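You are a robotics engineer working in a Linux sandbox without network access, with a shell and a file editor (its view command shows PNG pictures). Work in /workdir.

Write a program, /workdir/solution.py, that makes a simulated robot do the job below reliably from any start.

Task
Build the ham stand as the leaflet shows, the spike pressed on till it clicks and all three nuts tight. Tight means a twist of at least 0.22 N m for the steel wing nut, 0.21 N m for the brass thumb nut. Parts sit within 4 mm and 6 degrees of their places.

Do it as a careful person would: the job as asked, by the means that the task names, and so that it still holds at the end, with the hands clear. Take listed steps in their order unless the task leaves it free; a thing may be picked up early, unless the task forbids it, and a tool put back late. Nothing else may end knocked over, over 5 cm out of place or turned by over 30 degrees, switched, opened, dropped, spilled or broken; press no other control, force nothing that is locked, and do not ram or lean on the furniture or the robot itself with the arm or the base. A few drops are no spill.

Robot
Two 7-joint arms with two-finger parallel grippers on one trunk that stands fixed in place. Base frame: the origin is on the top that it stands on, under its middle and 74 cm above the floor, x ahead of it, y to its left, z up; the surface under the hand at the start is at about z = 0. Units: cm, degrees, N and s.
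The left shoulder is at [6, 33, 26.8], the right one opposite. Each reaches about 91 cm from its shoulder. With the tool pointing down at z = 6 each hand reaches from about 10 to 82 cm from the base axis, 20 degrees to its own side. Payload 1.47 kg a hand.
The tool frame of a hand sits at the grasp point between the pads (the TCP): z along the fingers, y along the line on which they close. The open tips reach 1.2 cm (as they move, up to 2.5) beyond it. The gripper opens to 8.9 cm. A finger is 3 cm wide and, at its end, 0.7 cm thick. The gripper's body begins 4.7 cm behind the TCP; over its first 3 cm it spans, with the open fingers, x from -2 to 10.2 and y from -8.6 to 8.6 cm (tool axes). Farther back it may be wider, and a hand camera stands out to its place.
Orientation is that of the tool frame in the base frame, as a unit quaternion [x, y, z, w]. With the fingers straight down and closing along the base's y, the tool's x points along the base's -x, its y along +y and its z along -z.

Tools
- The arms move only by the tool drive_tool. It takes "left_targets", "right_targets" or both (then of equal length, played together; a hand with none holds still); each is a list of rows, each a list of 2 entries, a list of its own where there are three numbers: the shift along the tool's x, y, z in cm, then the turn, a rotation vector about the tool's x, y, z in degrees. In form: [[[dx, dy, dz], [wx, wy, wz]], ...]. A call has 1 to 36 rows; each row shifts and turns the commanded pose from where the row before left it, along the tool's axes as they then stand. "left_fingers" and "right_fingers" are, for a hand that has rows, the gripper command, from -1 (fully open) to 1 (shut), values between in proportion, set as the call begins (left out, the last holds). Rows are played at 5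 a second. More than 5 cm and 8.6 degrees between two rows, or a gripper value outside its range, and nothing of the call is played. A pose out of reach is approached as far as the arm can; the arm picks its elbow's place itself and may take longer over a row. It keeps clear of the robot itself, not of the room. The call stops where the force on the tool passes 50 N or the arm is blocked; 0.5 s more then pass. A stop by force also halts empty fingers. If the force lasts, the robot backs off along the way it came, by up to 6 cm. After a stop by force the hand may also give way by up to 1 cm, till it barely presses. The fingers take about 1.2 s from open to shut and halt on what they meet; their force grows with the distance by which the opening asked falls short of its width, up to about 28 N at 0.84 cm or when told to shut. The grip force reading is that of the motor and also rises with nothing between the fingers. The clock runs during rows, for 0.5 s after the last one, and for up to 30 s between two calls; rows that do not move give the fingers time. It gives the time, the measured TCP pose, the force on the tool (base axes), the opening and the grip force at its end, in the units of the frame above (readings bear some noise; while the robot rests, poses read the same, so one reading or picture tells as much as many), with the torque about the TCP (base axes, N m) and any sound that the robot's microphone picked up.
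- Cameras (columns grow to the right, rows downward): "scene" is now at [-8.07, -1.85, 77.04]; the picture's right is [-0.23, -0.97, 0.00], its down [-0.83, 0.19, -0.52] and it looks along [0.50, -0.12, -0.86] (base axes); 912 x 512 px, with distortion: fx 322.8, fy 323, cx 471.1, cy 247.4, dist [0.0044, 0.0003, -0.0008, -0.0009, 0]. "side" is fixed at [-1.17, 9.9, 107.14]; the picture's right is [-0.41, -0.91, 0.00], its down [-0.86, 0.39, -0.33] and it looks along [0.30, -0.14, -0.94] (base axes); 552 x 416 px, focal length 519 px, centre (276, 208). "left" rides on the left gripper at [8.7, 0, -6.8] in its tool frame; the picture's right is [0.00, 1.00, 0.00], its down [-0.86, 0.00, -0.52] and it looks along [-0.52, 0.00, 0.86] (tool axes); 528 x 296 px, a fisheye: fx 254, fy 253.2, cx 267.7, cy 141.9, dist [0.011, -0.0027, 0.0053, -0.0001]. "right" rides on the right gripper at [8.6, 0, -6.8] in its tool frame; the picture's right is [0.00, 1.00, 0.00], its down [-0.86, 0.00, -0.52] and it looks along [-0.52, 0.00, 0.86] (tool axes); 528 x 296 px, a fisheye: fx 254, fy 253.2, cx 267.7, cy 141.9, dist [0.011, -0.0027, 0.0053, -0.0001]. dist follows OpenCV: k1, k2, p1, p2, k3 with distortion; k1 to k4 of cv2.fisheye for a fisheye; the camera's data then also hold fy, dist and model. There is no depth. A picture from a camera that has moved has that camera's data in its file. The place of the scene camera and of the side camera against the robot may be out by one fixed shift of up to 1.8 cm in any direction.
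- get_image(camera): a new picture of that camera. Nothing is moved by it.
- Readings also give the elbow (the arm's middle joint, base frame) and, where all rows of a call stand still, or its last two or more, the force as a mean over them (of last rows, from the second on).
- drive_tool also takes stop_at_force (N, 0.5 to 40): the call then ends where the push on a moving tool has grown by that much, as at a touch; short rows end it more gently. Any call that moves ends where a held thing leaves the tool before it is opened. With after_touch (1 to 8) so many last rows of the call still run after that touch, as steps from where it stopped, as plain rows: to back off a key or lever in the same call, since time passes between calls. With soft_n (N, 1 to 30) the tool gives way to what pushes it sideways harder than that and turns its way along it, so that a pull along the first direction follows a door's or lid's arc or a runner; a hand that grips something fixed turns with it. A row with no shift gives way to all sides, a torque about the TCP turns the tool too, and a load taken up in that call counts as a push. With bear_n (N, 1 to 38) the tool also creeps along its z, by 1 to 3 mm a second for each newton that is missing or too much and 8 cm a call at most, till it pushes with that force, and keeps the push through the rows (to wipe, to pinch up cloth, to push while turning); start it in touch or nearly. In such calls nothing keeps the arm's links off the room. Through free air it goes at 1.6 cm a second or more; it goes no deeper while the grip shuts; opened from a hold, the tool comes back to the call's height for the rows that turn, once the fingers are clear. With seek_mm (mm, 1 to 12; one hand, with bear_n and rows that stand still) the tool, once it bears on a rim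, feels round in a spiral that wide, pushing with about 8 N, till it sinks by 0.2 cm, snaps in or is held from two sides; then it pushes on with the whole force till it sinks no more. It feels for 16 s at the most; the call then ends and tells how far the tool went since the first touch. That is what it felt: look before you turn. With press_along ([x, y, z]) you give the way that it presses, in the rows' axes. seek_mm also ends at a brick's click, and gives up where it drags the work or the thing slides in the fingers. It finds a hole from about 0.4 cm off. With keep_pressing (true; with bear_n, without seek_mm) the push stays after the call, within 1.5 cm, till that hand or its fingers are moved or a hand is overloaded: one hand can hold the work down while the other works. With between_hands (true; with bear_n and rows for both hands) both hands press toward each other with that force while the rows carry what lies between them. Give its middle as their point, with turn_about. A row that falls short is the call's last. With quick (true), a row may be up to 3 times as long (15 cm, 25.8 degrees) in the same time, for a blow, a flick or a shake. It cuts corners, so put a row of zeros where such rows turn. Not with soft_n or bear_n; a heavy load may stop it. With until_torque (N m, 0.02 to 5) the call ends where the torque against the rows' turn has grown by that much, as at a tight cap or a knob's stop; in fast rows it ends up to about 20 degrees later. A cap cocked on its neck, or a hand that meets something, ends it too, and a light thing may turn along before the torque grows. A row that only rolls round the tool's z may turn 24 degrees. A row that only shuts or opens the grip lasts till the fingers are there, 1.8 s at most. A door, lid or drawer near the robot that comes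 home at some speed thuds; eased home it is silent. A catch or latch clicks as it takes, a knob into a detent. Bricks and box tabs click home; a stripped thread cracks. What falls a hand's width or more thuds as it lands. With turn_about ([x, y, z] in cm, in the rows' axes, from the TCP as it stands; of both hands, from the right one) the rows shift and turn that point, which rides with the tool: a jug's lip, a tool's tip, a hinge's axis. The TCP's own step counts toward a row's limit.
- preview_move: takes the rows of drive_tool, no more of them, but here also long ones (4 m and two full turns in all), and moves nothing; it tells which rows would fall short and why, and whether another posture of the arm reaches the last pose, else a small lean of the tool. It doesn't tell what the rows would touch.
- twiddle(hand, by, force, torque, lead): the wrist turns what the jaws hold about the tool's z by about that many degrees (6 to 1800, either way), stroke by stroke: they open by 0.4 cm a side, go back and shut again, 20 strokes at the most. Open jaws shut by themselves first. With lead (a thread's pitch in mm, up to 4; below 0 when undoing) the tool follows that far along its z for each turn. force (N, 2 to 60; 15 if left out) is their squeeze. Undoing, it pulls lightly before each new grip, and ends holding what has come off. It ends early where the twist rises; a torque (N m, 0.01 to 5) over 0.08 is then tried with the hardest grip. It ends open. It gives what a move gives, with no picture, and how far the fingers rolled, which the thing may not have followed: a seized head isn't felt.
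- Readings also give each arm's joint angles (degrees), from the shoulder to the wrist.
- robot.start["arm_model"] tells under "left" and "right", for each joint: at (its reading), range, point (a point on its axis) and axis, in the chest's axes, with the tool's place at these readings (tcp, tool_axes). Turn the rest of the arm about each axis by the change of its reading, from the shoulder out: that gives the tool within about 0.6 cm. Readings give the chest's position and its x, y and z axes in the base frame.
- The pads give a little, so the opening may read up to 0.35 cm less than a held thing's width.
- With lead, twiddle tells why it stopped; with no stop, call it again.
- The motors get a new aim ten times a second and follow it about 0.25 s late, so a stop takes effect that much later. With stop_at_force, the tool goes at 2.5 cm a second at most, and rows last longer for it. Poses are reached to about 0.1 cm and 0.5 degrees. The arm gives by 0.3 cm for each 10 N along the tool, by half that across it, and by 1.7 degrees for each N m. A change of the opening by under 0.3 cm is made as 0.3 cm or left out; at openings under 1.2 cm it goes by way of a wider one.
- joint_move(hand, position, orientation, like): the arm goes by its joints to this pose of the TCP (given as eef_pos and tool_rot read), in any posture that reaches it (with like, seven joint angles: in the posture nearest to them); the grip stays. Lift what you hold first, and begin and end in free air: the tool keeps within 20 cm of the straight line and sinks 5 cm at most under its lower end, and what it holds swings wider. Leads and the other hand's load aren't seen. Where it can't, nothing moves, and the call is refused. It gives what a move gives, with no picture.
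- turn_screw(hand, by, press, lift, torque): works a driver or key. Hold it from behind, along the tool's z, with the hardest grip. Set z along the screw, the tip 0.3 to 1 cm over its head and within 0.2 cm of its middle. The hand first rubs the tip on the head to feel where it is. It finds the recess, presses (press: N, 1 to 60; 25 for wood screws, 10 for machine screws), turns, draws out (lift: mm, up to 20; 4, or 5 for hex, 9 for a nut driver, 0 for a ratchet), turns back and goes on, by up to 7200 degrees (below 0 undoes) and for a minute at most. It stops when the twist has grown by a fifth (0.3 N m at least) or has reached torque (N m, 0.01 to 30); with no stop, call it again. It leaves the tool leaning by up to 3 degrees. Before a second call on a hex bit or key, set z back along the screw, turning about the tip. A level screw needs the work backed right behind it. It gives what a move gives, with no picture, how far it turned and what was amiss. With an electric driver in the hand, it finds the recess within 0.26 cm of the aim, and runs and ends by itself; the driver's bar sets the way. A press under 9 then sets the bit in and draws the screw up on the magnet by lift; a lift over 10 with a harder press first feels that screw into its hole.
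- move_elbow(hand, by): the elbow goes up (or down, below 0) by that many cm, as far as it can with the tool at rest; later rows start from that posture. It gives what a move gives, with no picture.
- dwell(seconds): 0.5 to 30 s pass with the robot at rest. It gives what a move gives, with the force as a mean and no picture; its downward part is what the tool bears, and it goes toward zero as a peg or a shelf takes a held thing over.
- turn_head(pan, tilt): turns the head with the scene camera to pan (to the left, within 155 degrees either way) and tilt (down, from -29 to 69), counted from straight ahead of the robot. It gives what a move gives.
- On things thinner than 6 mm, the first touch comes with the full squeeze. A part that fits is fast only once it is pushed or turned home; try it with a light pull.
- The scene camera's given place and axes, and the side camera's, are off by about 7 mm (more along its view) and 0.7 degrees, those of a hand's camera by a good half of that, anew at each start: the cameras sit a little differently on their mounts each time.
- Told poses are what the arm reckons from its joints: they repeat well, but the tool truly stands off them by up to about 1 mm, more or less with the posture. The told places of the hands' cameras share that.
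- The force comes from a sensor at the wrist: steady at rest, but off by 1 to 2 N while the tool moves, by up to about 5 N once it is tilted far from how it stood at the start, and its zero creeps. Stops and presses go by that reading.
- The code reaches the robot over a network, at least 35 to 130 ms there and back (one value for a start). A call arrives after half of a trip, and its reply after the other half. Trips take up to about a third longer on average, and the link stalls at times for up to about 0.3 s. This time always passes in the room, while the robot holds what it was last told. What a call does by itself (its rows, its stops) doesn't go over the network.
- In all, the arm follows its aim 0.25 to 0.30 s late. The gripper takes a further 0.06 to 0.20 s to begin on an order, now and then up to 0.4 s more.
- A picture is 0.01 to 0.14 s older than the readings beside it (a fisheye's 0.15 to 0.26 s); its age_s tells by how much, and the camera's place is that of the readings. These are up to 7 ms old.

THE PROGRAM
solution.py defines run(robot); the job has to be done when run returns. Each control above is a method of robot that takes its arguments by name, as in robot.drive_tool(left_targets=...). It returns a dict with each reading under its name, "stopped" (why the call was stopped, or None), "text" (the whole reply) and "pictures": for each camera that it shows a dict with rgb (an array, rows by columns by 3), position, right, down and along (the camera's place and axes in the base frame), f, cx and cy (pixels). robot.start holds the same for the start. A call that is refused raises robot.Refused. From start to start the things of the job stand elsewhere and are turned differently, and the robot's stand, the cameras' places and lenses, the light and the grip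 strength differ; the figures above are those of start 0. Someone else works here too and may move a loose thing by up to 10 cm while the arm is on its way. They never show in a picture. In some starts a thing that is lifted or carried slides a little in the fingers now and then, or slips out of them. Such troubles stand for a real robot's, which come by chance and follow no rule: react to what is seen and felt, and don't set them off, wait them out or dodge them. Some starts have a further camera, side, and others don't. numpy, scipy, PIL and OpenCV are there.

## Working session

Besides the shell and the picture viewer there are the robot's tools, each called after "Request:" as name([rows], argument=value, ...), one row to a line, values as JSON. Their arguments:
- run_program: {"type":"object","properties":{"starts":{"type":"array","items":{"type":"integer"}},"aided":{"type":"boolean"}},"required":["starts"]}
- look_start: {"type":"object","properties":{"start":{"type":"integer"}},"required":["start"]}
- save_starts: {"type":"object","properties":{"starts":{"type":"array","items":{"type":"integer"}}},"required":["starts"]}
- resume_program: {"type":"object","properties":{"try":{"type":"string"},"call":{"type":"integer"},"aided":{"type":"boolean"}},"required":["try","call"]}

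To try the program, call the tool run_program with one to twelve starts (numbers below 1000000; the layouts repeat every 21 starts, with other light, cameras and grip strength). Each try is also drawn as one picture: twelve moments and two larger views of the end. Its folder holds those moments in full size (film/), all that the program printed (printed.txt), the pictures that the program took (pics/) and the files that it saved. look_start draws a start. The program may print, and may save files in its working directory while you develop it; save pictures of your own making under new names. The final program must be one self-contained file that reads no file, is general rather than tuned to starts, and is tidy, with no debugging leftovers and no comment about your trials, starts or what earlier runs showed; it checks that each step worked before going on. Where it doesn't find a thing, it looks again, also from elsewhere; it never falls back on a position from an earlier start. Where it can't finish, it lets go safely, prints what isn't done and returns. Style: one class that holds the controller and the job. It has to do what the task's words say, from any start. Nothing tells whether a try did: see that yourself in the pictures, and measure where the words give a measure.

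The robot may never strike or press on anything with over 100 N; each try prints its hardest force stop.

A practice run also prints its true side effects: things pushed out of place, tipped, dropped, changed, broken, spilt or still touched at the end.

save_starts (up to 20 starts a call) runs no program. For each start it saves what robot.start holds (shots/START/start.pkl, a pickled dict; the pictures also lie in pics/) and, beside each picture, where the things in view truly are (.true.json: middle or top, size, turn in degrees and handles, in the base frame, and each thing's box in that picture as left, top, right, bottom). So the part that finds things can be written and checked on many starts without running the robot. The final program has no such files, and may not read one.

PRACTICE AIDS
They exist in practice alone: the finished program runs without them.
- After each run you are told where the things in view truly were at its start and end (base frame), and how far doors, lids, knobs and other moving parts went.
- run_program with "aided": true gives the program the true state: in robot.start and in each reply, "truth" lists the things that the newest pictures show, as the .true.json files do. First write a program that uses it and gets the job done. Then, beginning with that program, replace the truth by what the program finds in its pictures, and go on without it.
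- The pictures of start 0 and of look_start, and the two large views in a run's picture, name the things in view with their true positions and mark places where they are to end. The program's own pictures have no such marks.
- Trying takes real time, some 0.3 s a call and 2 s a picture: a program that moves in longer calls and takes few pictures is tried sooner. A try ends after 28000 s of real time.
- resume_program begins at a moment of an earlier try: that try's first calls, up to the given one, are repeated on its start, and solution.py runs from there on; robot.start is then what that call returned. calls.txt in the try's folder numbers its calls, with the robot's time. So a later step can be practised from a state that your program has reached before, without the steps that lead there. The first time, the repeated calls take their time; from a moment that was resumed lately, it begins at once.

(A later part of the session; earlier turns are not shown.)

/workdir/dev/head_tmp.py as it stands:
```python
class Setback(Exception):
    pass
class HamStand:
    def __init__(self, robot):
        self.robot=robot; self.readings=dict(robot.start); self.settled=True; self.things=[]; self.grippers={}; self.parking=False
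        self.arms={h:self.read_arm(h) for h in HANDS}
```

View /workdir/tmp/m.png

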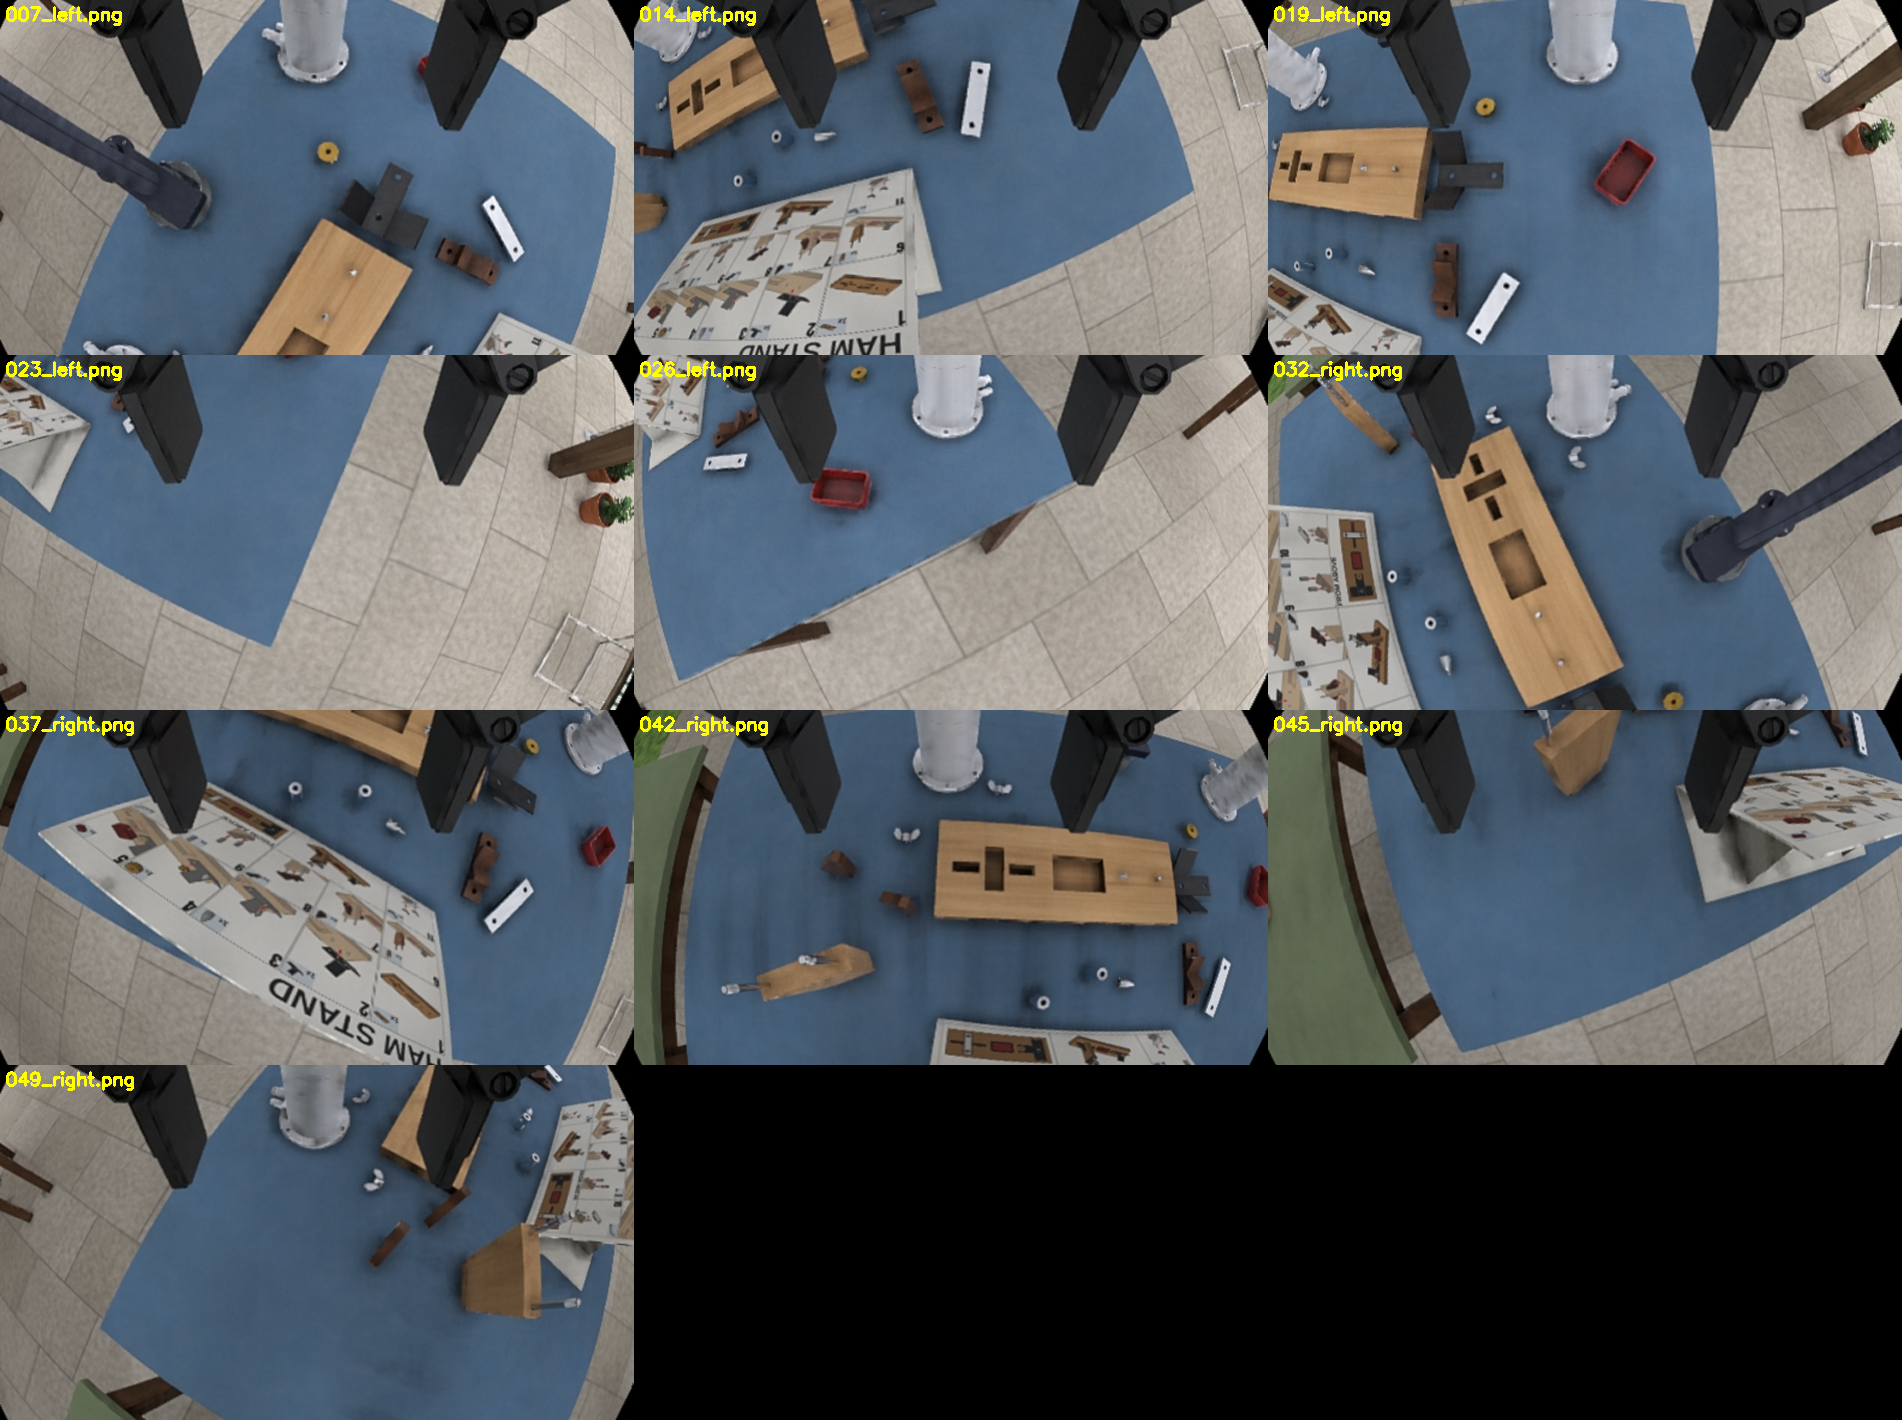

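View /workdir/tmp/m2.png

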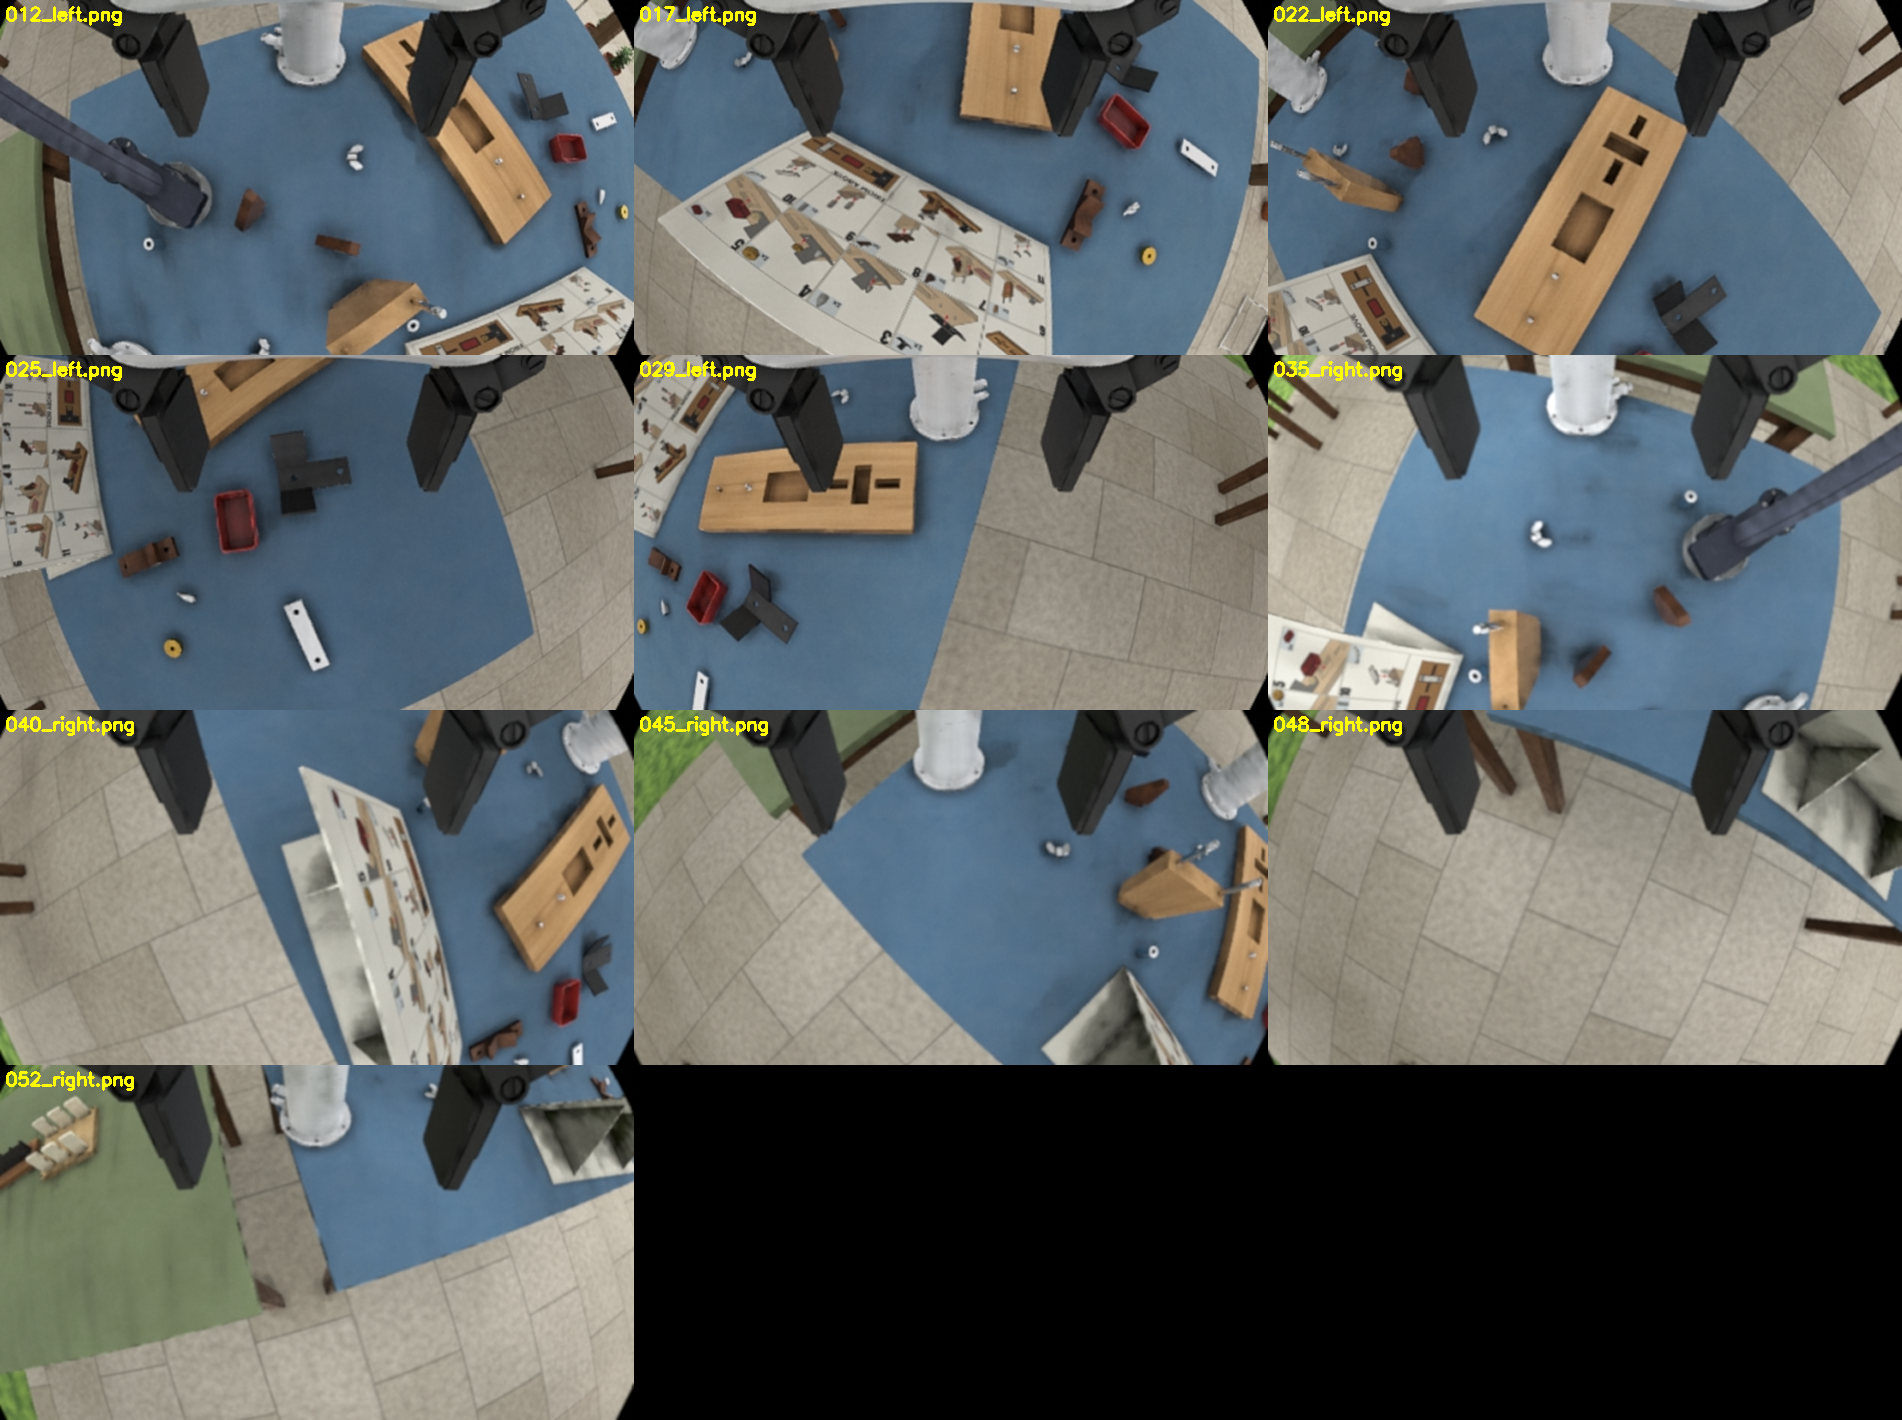

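```bash
cd /workdir && sed -i "s/^        print(name,'cost'.*$/        pass/" dev/e4.py && cat src/a_geom.py src/b_robot.py dev/head_tmp.py src/d_arm.py dev/e4.py > solution.py
```

```text
(no output)
```

Request:
run_program(starts=[1,2,3,4,5,6,7,9,10,11], aided=true)

```text
start 1: the program ran to its end; ended at 50 s after 43 calls; force stops 0; side effects: none; picture: runs/007_start1/film.png
truly, at the start (base frame, cm): ham stand board middle [21.9, 6.4, 2.2], turned -93.0 degrees; wooden upright middle [41.0, -18.8, 12.2], turned -38.0 degrees; dark brace middle [25.5, -24.5, 4.6], turned -90.0 degrees; steel spacer middle [28.6, -35.7, 2.2], turned 158.0 degrees; dark brace middle [35.0, -28.8, 4.6], turned -78.0 degrees; steel spacer middle [29.6, -29.3, 2.2], turned -171.0 degrees; hoof saddle middle [40.1, 16.5, 1.5], turned -26.0 degrees; clamp bar middle [42.1, 35.3, 0.8], turned 22.0 degrees; red drip cup middle [34.4, 50.9, 1.7], turned -74.0 degrees; black cradle middle [20.7, 44.2, 2.3], turned -100.0 degrees; steel wing nut middle [26.1, -49.2, 0.9], turned -139.0 degrees; steel wing nut middle [10.1, -23.6, 0.9], turned 81.0 degrees; brass thumb nut middle [54.2, 39.7, 0.9], turned 20.0 degrees; blunt spike middle [54.0, 52.4, 0.8], turned 152.0 degrees; leaflet middle [59.8, 14.2, 13.3], turned -92.0 degrees
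truly, at the end (base frame, cm): ham stand board middle [21.9, 6.4, 2.2], turned -93.0 degrees; wooden upright middle [41.0, -18.8, 12.2], turned -38.0 degrees; dark brace middle [25.5, -24.5, 4.6], turned -90.0 degrees; steel spacer middle [28.6, -35.7, 2.2], turned 158.0 degrees; dark brace middle [35.0, -28.8, 4.6], turned -78.0 degrees; steel spacer middle [29.6, -29.3, 2.2], turned -171.0 degrees; hoof saddle middle [40.1, 16.5, 1.5], turned -26.0 degrees; clamp bar middle [42.1, 35.3, 0.8], turned 22.0 degrees; red drip cup middle [34.4, 50.9, 1.7], turned -74.0 degrees; black cradle middle [20.7, 44.2, 2.3], turned -100.0 degrees; steel wing nut middle [26.1, -49.2, 0.9], turned -139.0 degrees; steel wing nut middle [10.1, -23.6, 0.9], turned 81.0 degrees; brass thumb nut middle [54.2, 39.7, 0.9], turned 20.0 degrees; blunt spike middle [54.0, 52.4, 0.8], turned 152.0 degrees

start 2: the program ran to its end; ended at 47 s after 40 calls; force stops 0; side effects: none; picture: runs/007_start2/film.png
truly, at the start (base frame, cm): ham stand board middle [25.9, -24.9, 2.2], turned -91.0 degrees; wooden upright middle [47.3, -54.7, 12.2], turned -37.0 degrees; dark brace middle [36.4, -51.2, 4.6], turned -121.0 degrees; steel spacer middle [41.3, -42.8, 2.2], turned 67.0 degrees; dark brace middle [35.3, -66.2, 4.6], turned -63.0 degrees; steel spacer middle [42.8, -67.4, 2.2], turned -20.0 degrees; hoof saddle middle [43.4, -4.8, 1.5], turned -17.0 degrees; clamp bar middle [42.2, 20.5, 0.8], turned 7.0 degrees; red drip cup middle [57.0, 22.5, 1.7], turned 72.0 degrees; black cradle middle [29.6, 7.5, 2.3], turned 163.0 degrees; steel wing nut middle [28.6, -54.7, 0.9], turned -82.0 degrees; steel wing nut middle [17.8, -58.2, 0.9], turned -86.0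 degrees; brass thumb nut middle [13.9, 20.6, 0.9], turned 60.0 degrees; blunt spike middle [13.3, -5.9, 0.8], turned -57.0 degrees; leaflet middle [64.5, -23.0, 13.3], turned -96.0 degrees
truly, at the end (base frame, cm): ham stand board middle [25.9, -24.9, 2.2], turned -91.0 degrees; wooden upright middle [47.3, -54.7, 12.2], turned -37.0 degrees; dark brace middle [36.4, -51.2, 4.6], turned -121.0 degrees; steel spacer middle [41.3, -42.8, 2.2], turned 67.0 degrees; dark brace middle [35.3, -66.2, 4.6], turned -63.0 degrees; steel spacer middle [42.8, -67.4, 2.2], turned -20.0 degrees; hoof saddle middle [43.4, -4.8, 1.5], turned -17.0 degrees; clamp bar middle [42.2, 20.5, 0.8], turned 7.0 degrees; red drip cup middle [57.0, 22.5, 1.7], turned 72.0 degrees; black cradle middle [29.6, 7.5, 2.3], turned 163.0 degrees; steel wing nut middle [28.6, -54.7, 0.9], turned -82.0 degrees; steel wing nut middle [17.8, -58.2, 0.9], turned -86.0 degrees; brass thumb nut middle [13.9, 20.6, 0.9], turned 60.0 degrees; blunt spike middle [13.3, -5.9, 0.8], turned -57.0 degrees

start 3: the program ran to its end; ended at 54 s after 43 calls; force stops 0; side effects: none; picture: runs/007_start3/film.png
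truly, at the start (base frame, cm): ham stand board middle [21.3, 0.9, 2.2], turned -84.0 degrees; wooden upright middle [43.9, -30.3, 12.2], turned 30.0 degrees; dark brace middle [38.0, -16.6, 4.6], turned -74.0 degrees; steel spacer middle [10.5, -23.5, 2.2], turned 101.0 degrees; dark brace middle [34.1, -25.4, 4.6], turned -59.0 degrees; steel spacer middle [21.3, -26.0, 2.2], turned 64.0 degrees; hoof saddle middle [38.2, 3.2, 1.5], turned -156.0 degrees; clamp bar middle [42.8, 28.1, 0.8], turned -90.0 degrees; red drip cup middle [13.6, 47.9, 1.7], turned -90.0 degrees; black cradle middle [25.8, 34.4, 2.3], turned 94.0 degrees; steel wing nut middle [15.6, -36.7, 0.9], turned -148.0 degrees; steel wing nut middle [23.8, -50.2, 0.9], turned -8.0 degrees; brass thumb nut middle [25.8, 47.2, 0.9], turned -61.0 degrees; blunt spike middle [39.8, 41.0, 0.8], turned 31.0 degrees; leaflet middle [55.6, 3.4, 13.3], turned -95.0 degrees
truly, at the end (base frame, cm): ham stand board middle [21.3, 0.9, 2.2], turned -84.0 degrees; wooden upright middle [43.9, -30.3, 12.2], turned 30.0 degrees; dark brace middle [38.0, -16.6, 4.6], turned -74.0 degrees; steel spacer middle [10.5, -23.5, 2.2], turned 101.0 degrees; dark brace middle [34.1, -25.4, 4.6], turned -59.0 degrees; steel spacer middle [21.3, -26.0, 2.2], turned 64.0 degrees; hoof saddle middle [38.2, 3.2, 1.5], turned -156.0 degrees; clamp bar middle [42.8, 28.1, 0.8], turned -90.0 degrees; red drip cup middle [13.6, 47.9, 1.7], turned -90.0 degrees; black cradle middle [25.8, 34.4, 2.3], turned 94.0 degrees; steel wing nut middle [15.6, -36.7, 0.9], turned -148.0 degrees; steel wing nut middle [23.8, -50.2, 0.9], turned -8.0 degrees; brass thumb nut middle [25.8, 47.2, 0.9], turned -61.0 degrees; blunt spike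 middle [39.8, 41.0, 0.8], turned 31.0 degrees

start 4: the program ran to its end; ended at 49 s after 44 calls; force stops 0; side effects: none; picture: runs/007_start4/film.png
truly, at the start (base frame, cm): ham stand board middle [26.0, 1.4, 2.2], turned -90.0 degrees; wooden upright middle [43.5, -28.7, 12.2], turned -5.0 degrees; dark brace middle [28.5, -31.0, 4.6], turned -129.0 degrees; steel spacer middle [48.2, -20.3, 2.2], turned -51.0 degrees; dark brace middle [31.6, -38.6, 4.6], turned -108.0 degrees; steel spacer middle [40.1, 1.1, 2.2], turned -3.0 degrees; hoof saddle middle [44.0, 11.6, 1.5], turned 11.0 degrees; clamp bar middle [44.5, 46.5, 0.8], turned -57.0 degrees; red drip cup middle [49.4, 28.4, 1.7], turned -169.0 degrees; black cradle middle [32.8, 32.0, 2.3], turned 95.0 degrees; steel wing nut middle [40.2, -10.0, 0.9], turned -148.0 degrees; steel wing nut middle [14.4, 1.9, 0.9], turned 59.0 degrees; brass thumb nut middle [16.1, 25.7, 0.9], turned 1.0 degrees; blunt spike middle [28.8, 45.7, 0.8], turned -130.0 degrees; leaflet middle [63.4, -3.1, 13.3], turned -88.0 degrees
truly, at the end (base frame, cm): ham stand board middle [26.0, 1.4, 2.2], turned -90.0 degrees; wooden upright middle [43.5, -28.7, 12.2], turned -5.0 degrees; dark brace middle [28.5, -31.0, 4.6], turned -129.0 degrees; steel spacer middle [48.2, -20.3, 2.2], turned -51.0 degrees; dark brace middle [31.6, -38.6, 4.6], turned -108.0 degrees; steel spacer middle [40.1, 1.1, 2.2], turned -3.0 degrees; hoof saddle middle [44.0, 11.6, 1.5], turned 11.0 degrees; clamp bar middle [44.5, 46.5, 0.8], turned -57.0 degrees; red drip cup middle [49.4, 28.4, 1.7], turned -169.0 degrees; black cradle middle [32.8, 32.0, 2.3], turned 95.0 degrees; steel wing nut middle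 [40.2, -10.0, 0.9], turned -148.0 degrees; steel wing nut middle [14.4, 1.9, 0.9], turned 59.0 degrees; brass thumb nut middle [16.1, 25.7, 0.9], turned 1.0 degrees; blunt spike middle [28.8, 45.7, 0.8], turned -130.0 degrees

start 5: the program ran to its end; ended at 42 s after 37 calls; force stops 0; side effects: none; picture: runs/007_start5/film.png
truly, at the start (base frame, cm): ham stand board middle [26.6, -10.2, 2.2], turned -90.0 degrees; wooden upright middle [39.6, -44.3, 12.2], turned -6.0 degrees; dark brace middle [25.9, -40.5, 4.6], turned -100.0 degrees; steel spacer middle [39.1, -54.5, 2.2], turned -110.0 degrees; dark brace middle [34.5, -43.1, 4.6], turned -108.0 degrees; steel spacer middle [15.0, -11.2, 2.2], turned -150.0 degrees; hoof saddle middle [47.7, 12.5, 1.5], turned -88.0 degrees; clamp bar middle [41.5, 31.4, 0.8], turned 71.0 degrees; red drip cup middle [32.1, 41.3, 1.7], turned 95.0 degrees; black cradle middle [17.4, 21.1, 2.3], turned -170.0 degrees; steel wing nut middle [39.5, -20.1, 0.9], turned 31.0 degrees; steel wing nut middle [11.5, -49.6, 0.9], turned 163.0 degrees; brass thumb nut middle [22.0, 38.0, 0.9], turned 154.0 degrees; blunt spike middle [42.5, 22.4, 0.8], turned 103.0 degrees; leaflet middle [55.3, -15.1, 13.3], turned -93.0 degrees
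truly, at the end (base frame, cm): ham stand board middle [26.6, -10.2, 2.2], turned -90.0 degrees; wooden upright middle [39.6, -44.3, 12.2], turned -6.0 degrees; dark brace middle [25.9, -40.5, 4.6], turned -100.0 degrees; steel spacer middle [39.1, -54.5, 2.2], turned -110.0 degrees; dark brace middle [34.5, -43.1, 4.6], turned -108.0 degrees; steel spacer middle [15.0, -11.2, 2.2], turned -150.0 degrees; hoof saddle middle [47.7, 12.5, 1.5], turned -88.0 degrees; clamp bar middle [41.5, 31.4, 0.8], turned 71.0 degrees; red drip cup middle [32.1, 41.3, 1.7], turned 95.0 degrees; black cradle middle [17.4, 21.1, 2.3], turned -170.0 degrees; steel wing nut middle [39.5, -20.1, 0.9], turned 31.0 degrees; steel wing nut middle [11.5, -49.6, 0.9], turned 163.0 degrees; brass thumb nut middle [22.0, 38.0, 0.9], turned 154.0 degrees; blunt spike middle [42.5, 22.4, 0.8], turned 103.0 degrees

start 6: the program ran to its end; ended at 47 s after 40 calls; force stops 0; side effects: none; picture: runs/007_start6/film.png
truly, at the start (base frame, cm): ham stand board middle [22.5, -14.0, 2.2], turned -87.0 degrees; wooden upright middle [40.2, -38.4, 12.2], turned 13.0 degrees; dark brace middle [29.9, -41.6, 4.6], turned -112.0 degrees; steel spacer middle [38.1, -50.1, 2.2], turned 114.0 degrees; dark brace middle [22.3, -53.7, 4.6], turned -91.0 degrees; steel spacer middle [28.0, -67.4, 2.2], turned -41.0 degrees; hoof saddle middle [40.1, -5.2, 1.5], turned 175.0 degrees; clamp bar middle [40.8, 26.4, 0.8], turned 20.0 degrees; red drip cup middle [28.3, 27.9, 1.7], turned -68.0 degrees; black cradle middle [13.5, 17.2, 2.3], turned 107.0 degrees; steel wing nut middle [46.0, -50.9, 0.9], turned 13.0 degrees; steel wing nut middle [16.8, -55.5, 0.9], turned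 83.0 degrees; brass thumb nut middle [34.6, 12.2, 0.9], turned -106.0 degrees; blunt spike middle [50.2, 3.9, 0.8], turned 109.0 degrees; leaflet middle [64.1, -16.2, 13.3], turned -92.0 degrees
truly, at the end (base frame, cm): ham stand board middle [22.5, -14.0, 2.2], turned -87.0 degrees; wooden upright middle [40.2, -38.4, 12.2], turned 13.0 degrees; dark brace middle [29.9, -41.6, 4.6], turned -112.0 degrees; steel spacer middle [38.1, -50.1, 2.2], turned 114.0 degrees; dark brace middle [22.3, -53.7, 4.6], turned -91.0 degrees; steel spacer middle [28.0, -67.4, 2.2], turned -41.0 degrees; hoof saddle middle [40.1, -5.2, 1.5], turned 175.0 degrees; clamp bar middle [40.8, 26.4, 0.8], turned 20.0 degrees; red drip cup middle [28.3, 27.9, 1.7], turned -68.0 degrees; black cradle middle [13.5, 17.2, 2.3], turned 107.0 degrees; steel wing nut middle [46.0, -50.9, 0.9], turned 13.0 degrees; steel wing nut middle [16.8, -55.5, 0.9], turned 83.0 degrees; brass thumb nut middle [34.6, 12.2, 0.9], turned -106.0 degrees; blunt spike middle [50.2, 3.9, 0.8], turned 109.0 degrees

start 7: the program ran to its end; ended at 55 s after 44 calls; force stops 0; side effects: none; picture: runs/007_start7/film.png
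truly, at the start (base frame, cm): ham stand board middle [27.2, 0.0, 2.2], turned -90.0 degrees; wooden upright middle [38.1, -28.3, 12.2], turned 1.0 degrees; dark brace middle [29.2, -31.7, 4.6], turned -71.0 degrees; steel spacer middle [43.5, -24.0, 2.2], turned 4.0 degrees; dark brace middle [46.5, -36.6, 4.6], turned -107.0 degrees; steel spacer middle [18.9, -27.7, 2.2], turned 121.0 degrees; hoof saddle middle [43.3, 20.4, 1.5], turned -135.0 degrees; clamp bar middle [39.0, 34.7, 0.8], turned 56.0 degrees; red drip cup middle [20.8, 49.8, 1.7], turned -109.0 degrees; black cradle middle [23.6, 31.2, 2.3], turned 168.0 degrees; steel wing nut middle [44.4, 0.4, 0.9], turned 136.0 degrees; steel wing nut middle [30.9, -44.4, 0.9], turned 61.0 degrees; brass thumb nut middle [55.4, 34.1, 0.9], turned 145.0 degrees; blunt spike middle [44.1, 47.0, 0.8], turned -74.0 degrees; leaflet middle [63.1, 7.9, 13.3], turned -87.0 degrees
truly, at the end (base frame, cm): ham stand board middle [27.2, 0.0, 2.2], turned -90.0 degrees; wooden upright middle [38.1, -28.3, 12.2], turned 1.0 degrees; dark brace middle [29.2, -31.7, 4.6], turned -71.0 degrees; steel spacer middle [43.5, -24.0, 2.2], turned 4.0 degrees; dark brace middle [46.5, -36.6, 4.6], turned -107.0 degrees; steel spacer middle [18.9, -27.7, 2.2], turned 121.0 degrees; hoof saddle middle [43.3, 20.4, 1.5], turned -135.0 degrees; clamp bar middle [39.0, 34.7, 0.8], turned 56.0 degrees; red drip cup middle [20.8, 49.8, 1.7], turned -109.0 degrees; black cradle middle [23.6, 31.2, 2.3], turned 168.0 degrees; steel wing nut middle [44.4, 0.4, 0.9], turned 136.0 degrees; steel wing nut middle [30.9, -44.4, 0.9], turned 61.0 degrees; brass thumb nut middle [55.4, 34.1, 0.9], turned 145.0 degrees; blunt spike middle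 [44.1, 47.0, 0.8], turned -74.0 degrees

start 9: the program ran to its end; ended at 46 s after 39 calls; force stops 0; side effects: none; picture: runs/007_start9/film.png
truly, at the start (base frame, cm): ham stand board middle [25.7, -13.7, 2.2], turned -88.0 degrees; wooden upright middle [40.4, -46.0, 12.2], turned -12.0 degrees; dark brace middle [27.5, -46.4, 4.6], turned -120.0 degrees; steel spacer middle [38.7, -14.5, 2.2], turned -3.0 degrees; dark brace middle [31.5, -56.2, 4.6], turned -122.0 degrees; steel spacer middle [39.0, -54.7, 2.2], turned 166.0 degrees; hoof saddle middle [42.5, 11.6, 1.5], turned -7.0 degrees; clamp bar middle [30.9, 33.9, 0.8], turned -98.0 degrees; red drip cup middle [50.5, 34.9, 1.7], turned -174.0 degrees; black cradle middle [10.3, 18.2, 2.3], turned 52.0 degrees; steel wing nut middle [39.6, -25.7, 0.9], turned 114.0 degrees; steel wing nut middle [22.0, -53.9, 0.9], turned 176.0 degrees; brass thumb nut middle [53.1, 21.2, 0.9], turned 45.0 degrees; blunt spike middle [40.1, -2.4, 0.8], turned -67.0 degrees; leaflet middle [61.7, -6.4, 13.3], turned -78.0 degrees
truly, at the end (base frame, cm): ham stand board middle [25.7, -13.7, 2.2], turned -88.0 degrees; wooden upright middle [40.4, -46.0, 12.2], turned -12.0 degrees; dark brace middle [27.5, -46.4, 4.6], turned -120.0 degrees; steel spacer middle [38.7, -14.5, 2.2], turned -3.0 degrees; dark brace middle [31.5, -56.2, 4.6], turned -122.0 degrees; steel spacer middle [39.0, -54.7, 2.2], turned 166.0 degrees; hoof saddle middle [42.5, 11.6, 1.5], turned -7.0 degrees; clamp bar middle [30.9, 33.9, 0.8], turned -98.0 degrees; red drip cup middle [50.5, 34.9, 1.7], turned -174.0 degrees; black cradle middle [10.3, 18.2, 2.3], turned 52.0 degrees; steel wing nut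 middle [39.6, -25.7, 0.9], turned 114.0 degrees; steel wing nut middle [22.0, -53.9, 0.9], turned 176.0 degrees; brass thumb nut middle [53.1, 21.2, 0.9], turned 45.0 degrees; blunt spike middle [40.1, -2.4, 0.8], turned -67.0 degrees

start 10: the program ran to its end; ended at 45 s after 40 calls; force stops 0; side effects: none; picture: runs/007_start10/film.png
truly, at the start (base frame, cm): ham stand board middle [18.5, 2.5, 2.2], turned -79.0 degrees; wooden upright middle [34.1, -34.2, 12.2], turned 3.0 degrees; dark brace middle [22.0, -25.8, 4.6], turned -86.0 degrees; steel spacer middle [16.9, -25.5, 2.2], turned -138.0 degrees; dark brace middle [27.9, -34.1, 4.6], turned -61.0 degrees; hoof saddle middle [36.1, -0.1, 1.5], turned 12.0 degrees; clamp bar middle [37.0, 14.9, 0.8], turned -17.0 degrees; red drip cup middle [19.2, 39.9, 1.7], turned 127.0 degrees; black cradle middle [35.6, 53.4, 2.3], turned 81.0 degrees; steel wing nut middle [37.6, -22.7, 0.9], turned 147.0 degrees; steel wing nut middle [23.5, -47.2, 0.9], turned -21.0 degrees; brass thumb nut middle [50.8, 27.0, 0.9], turned 124.0 degrees; blunt spike middle [37.1, 37.5, 0.8], turned 117.0 degrees; leaflet middle [58.1, -6.7, 13.3], turned -97.0 degrees
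truly, at the end (base frame, cm): ham stand board middle [18.5, 2.5, 2.2], turned -79.0 degrees; wooden upright middle [34.1, -34.2, 12.2], turned 3.0 degrees; dark brace middle [22.0, -25.8, 4.6], turned -86.0 degrees; steel spacer middle [16.9, -25.5, 2.2], turned -138.0 degrees; dark brace middle [27.9, -34.1, 4.6], turned -61.0 degrees; steel spacer middle [15.6, -37.9, 2.2], turned 94.0 degrees; hoof saddle middle [36.1, -0.1, 1.5], turned 12.0 degrees; clamp bar middle [37.0, 14.9, 0.8], turned -17.0 degrees; red drip cup middle [19.2, 39.9, 1.7], turned 127.0 degrees; black cradle middle [35.6, 53.4, 2.3], turned 81.0 degrees; steel wing nut middle [37.6, -22.7, 0.9], turned 147.0 degrees; steel wing nut middle [23.5, -47.2, 0.9], turned -21.0 degrees; brass thumb nut middle [50.8, 27.0, 0.9], turned 124.0 degrees; blunt spike middle [37.1, 37.5, 0.8], turned 117.0 degrees

start 11: the program ran to its end; ended at 51 s after 43 calls; force stops 0; side effects: none; picture: runs/007_start11/film.png
truly, at the start (base frame, cm): ham stand board middle [28.6, 6.0, 2.2], turned -91.0 degrees; wooden upright middle [45.0, -18.7, 12.2], turned -9.0 degrees; dark brace middle [32.8, -21.1, 4.6], turned -104.0 degrees; steel spacer middle [39.9, -29.3, 2.2], turned -119.0 degrees; dark brace middle [35.7, -28.8, 4.6], turned -91.0 degrees; steel spacer middle [27.5, -18.9, 2.2], turned -128.0 degrees; hoof saddle middle [42.4, 23.4, 1.5], turned -5.0 degrees; clamp bar middle [54.3, 29.9, 0.8], turned 93.0 degrees; red drip cup middle [13.6, 51.3, 1.7], turned -116.0 degrees; black cradle middle [31.7, 35.8, 2.3], turned -5.0 degrees; steel wing nut middle [4.1, -10.6, 0.9], turned -49.0 degrees; steel wing nut middle [21.7, -32.8, 0.9], turned -128.0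 degrees; brass thumb nut middle [34.8, 52.1, 0.9], turned -114.0 degrees; blunt spike middle [17.1, 39.9, 0.8], turned -53.0 degrees; leaflet middle [60.0, -3.4, 13.3], turned -89.0 degrees
truly, at the end (base frame, cm): ham stand board middle [28.6, 6.0, 2.2], turned -91.0 degrees; wooden upright middle [45.0, -18.7, 12.2], turned -9.0 degrees; dark brace middle [32.8, -21.1, 4.6], turned -104.0 degrees; steel spacer middle [39.9, -29.3, 2.2], turned -119.0 degrees; dark brace middle [35.7, -28.8, 4.6], turned -91.0 degrees; steel spacer middle [27.5, -18.9, 2.2], turned -128.0 degrees; hoof saddle middle [42.4, 23.4, 1.5], turned -5.0 degrees; clamp bar middle [54.3, 29.9, 0.8], turned 93.0 degrees; red drip cup middle [13.6, 51.3, 1.7], turned -116.0 degrees; black cradle middle [31.7, 35.8, 2.3], turned -5.0 degrees; steel wing nut middle [4.1, -10.6, 0.9], turned -49.0 degrees; steel wing nut middle [21.7, -32.8, 0.9], turned -128.0 degrees; brass thumb nut middle [34.8, 52.1, 0.9], turned -114.0 degrees; blunt spike middle [17.1, 39.9, 0.8], turned -53.0 degrees
```

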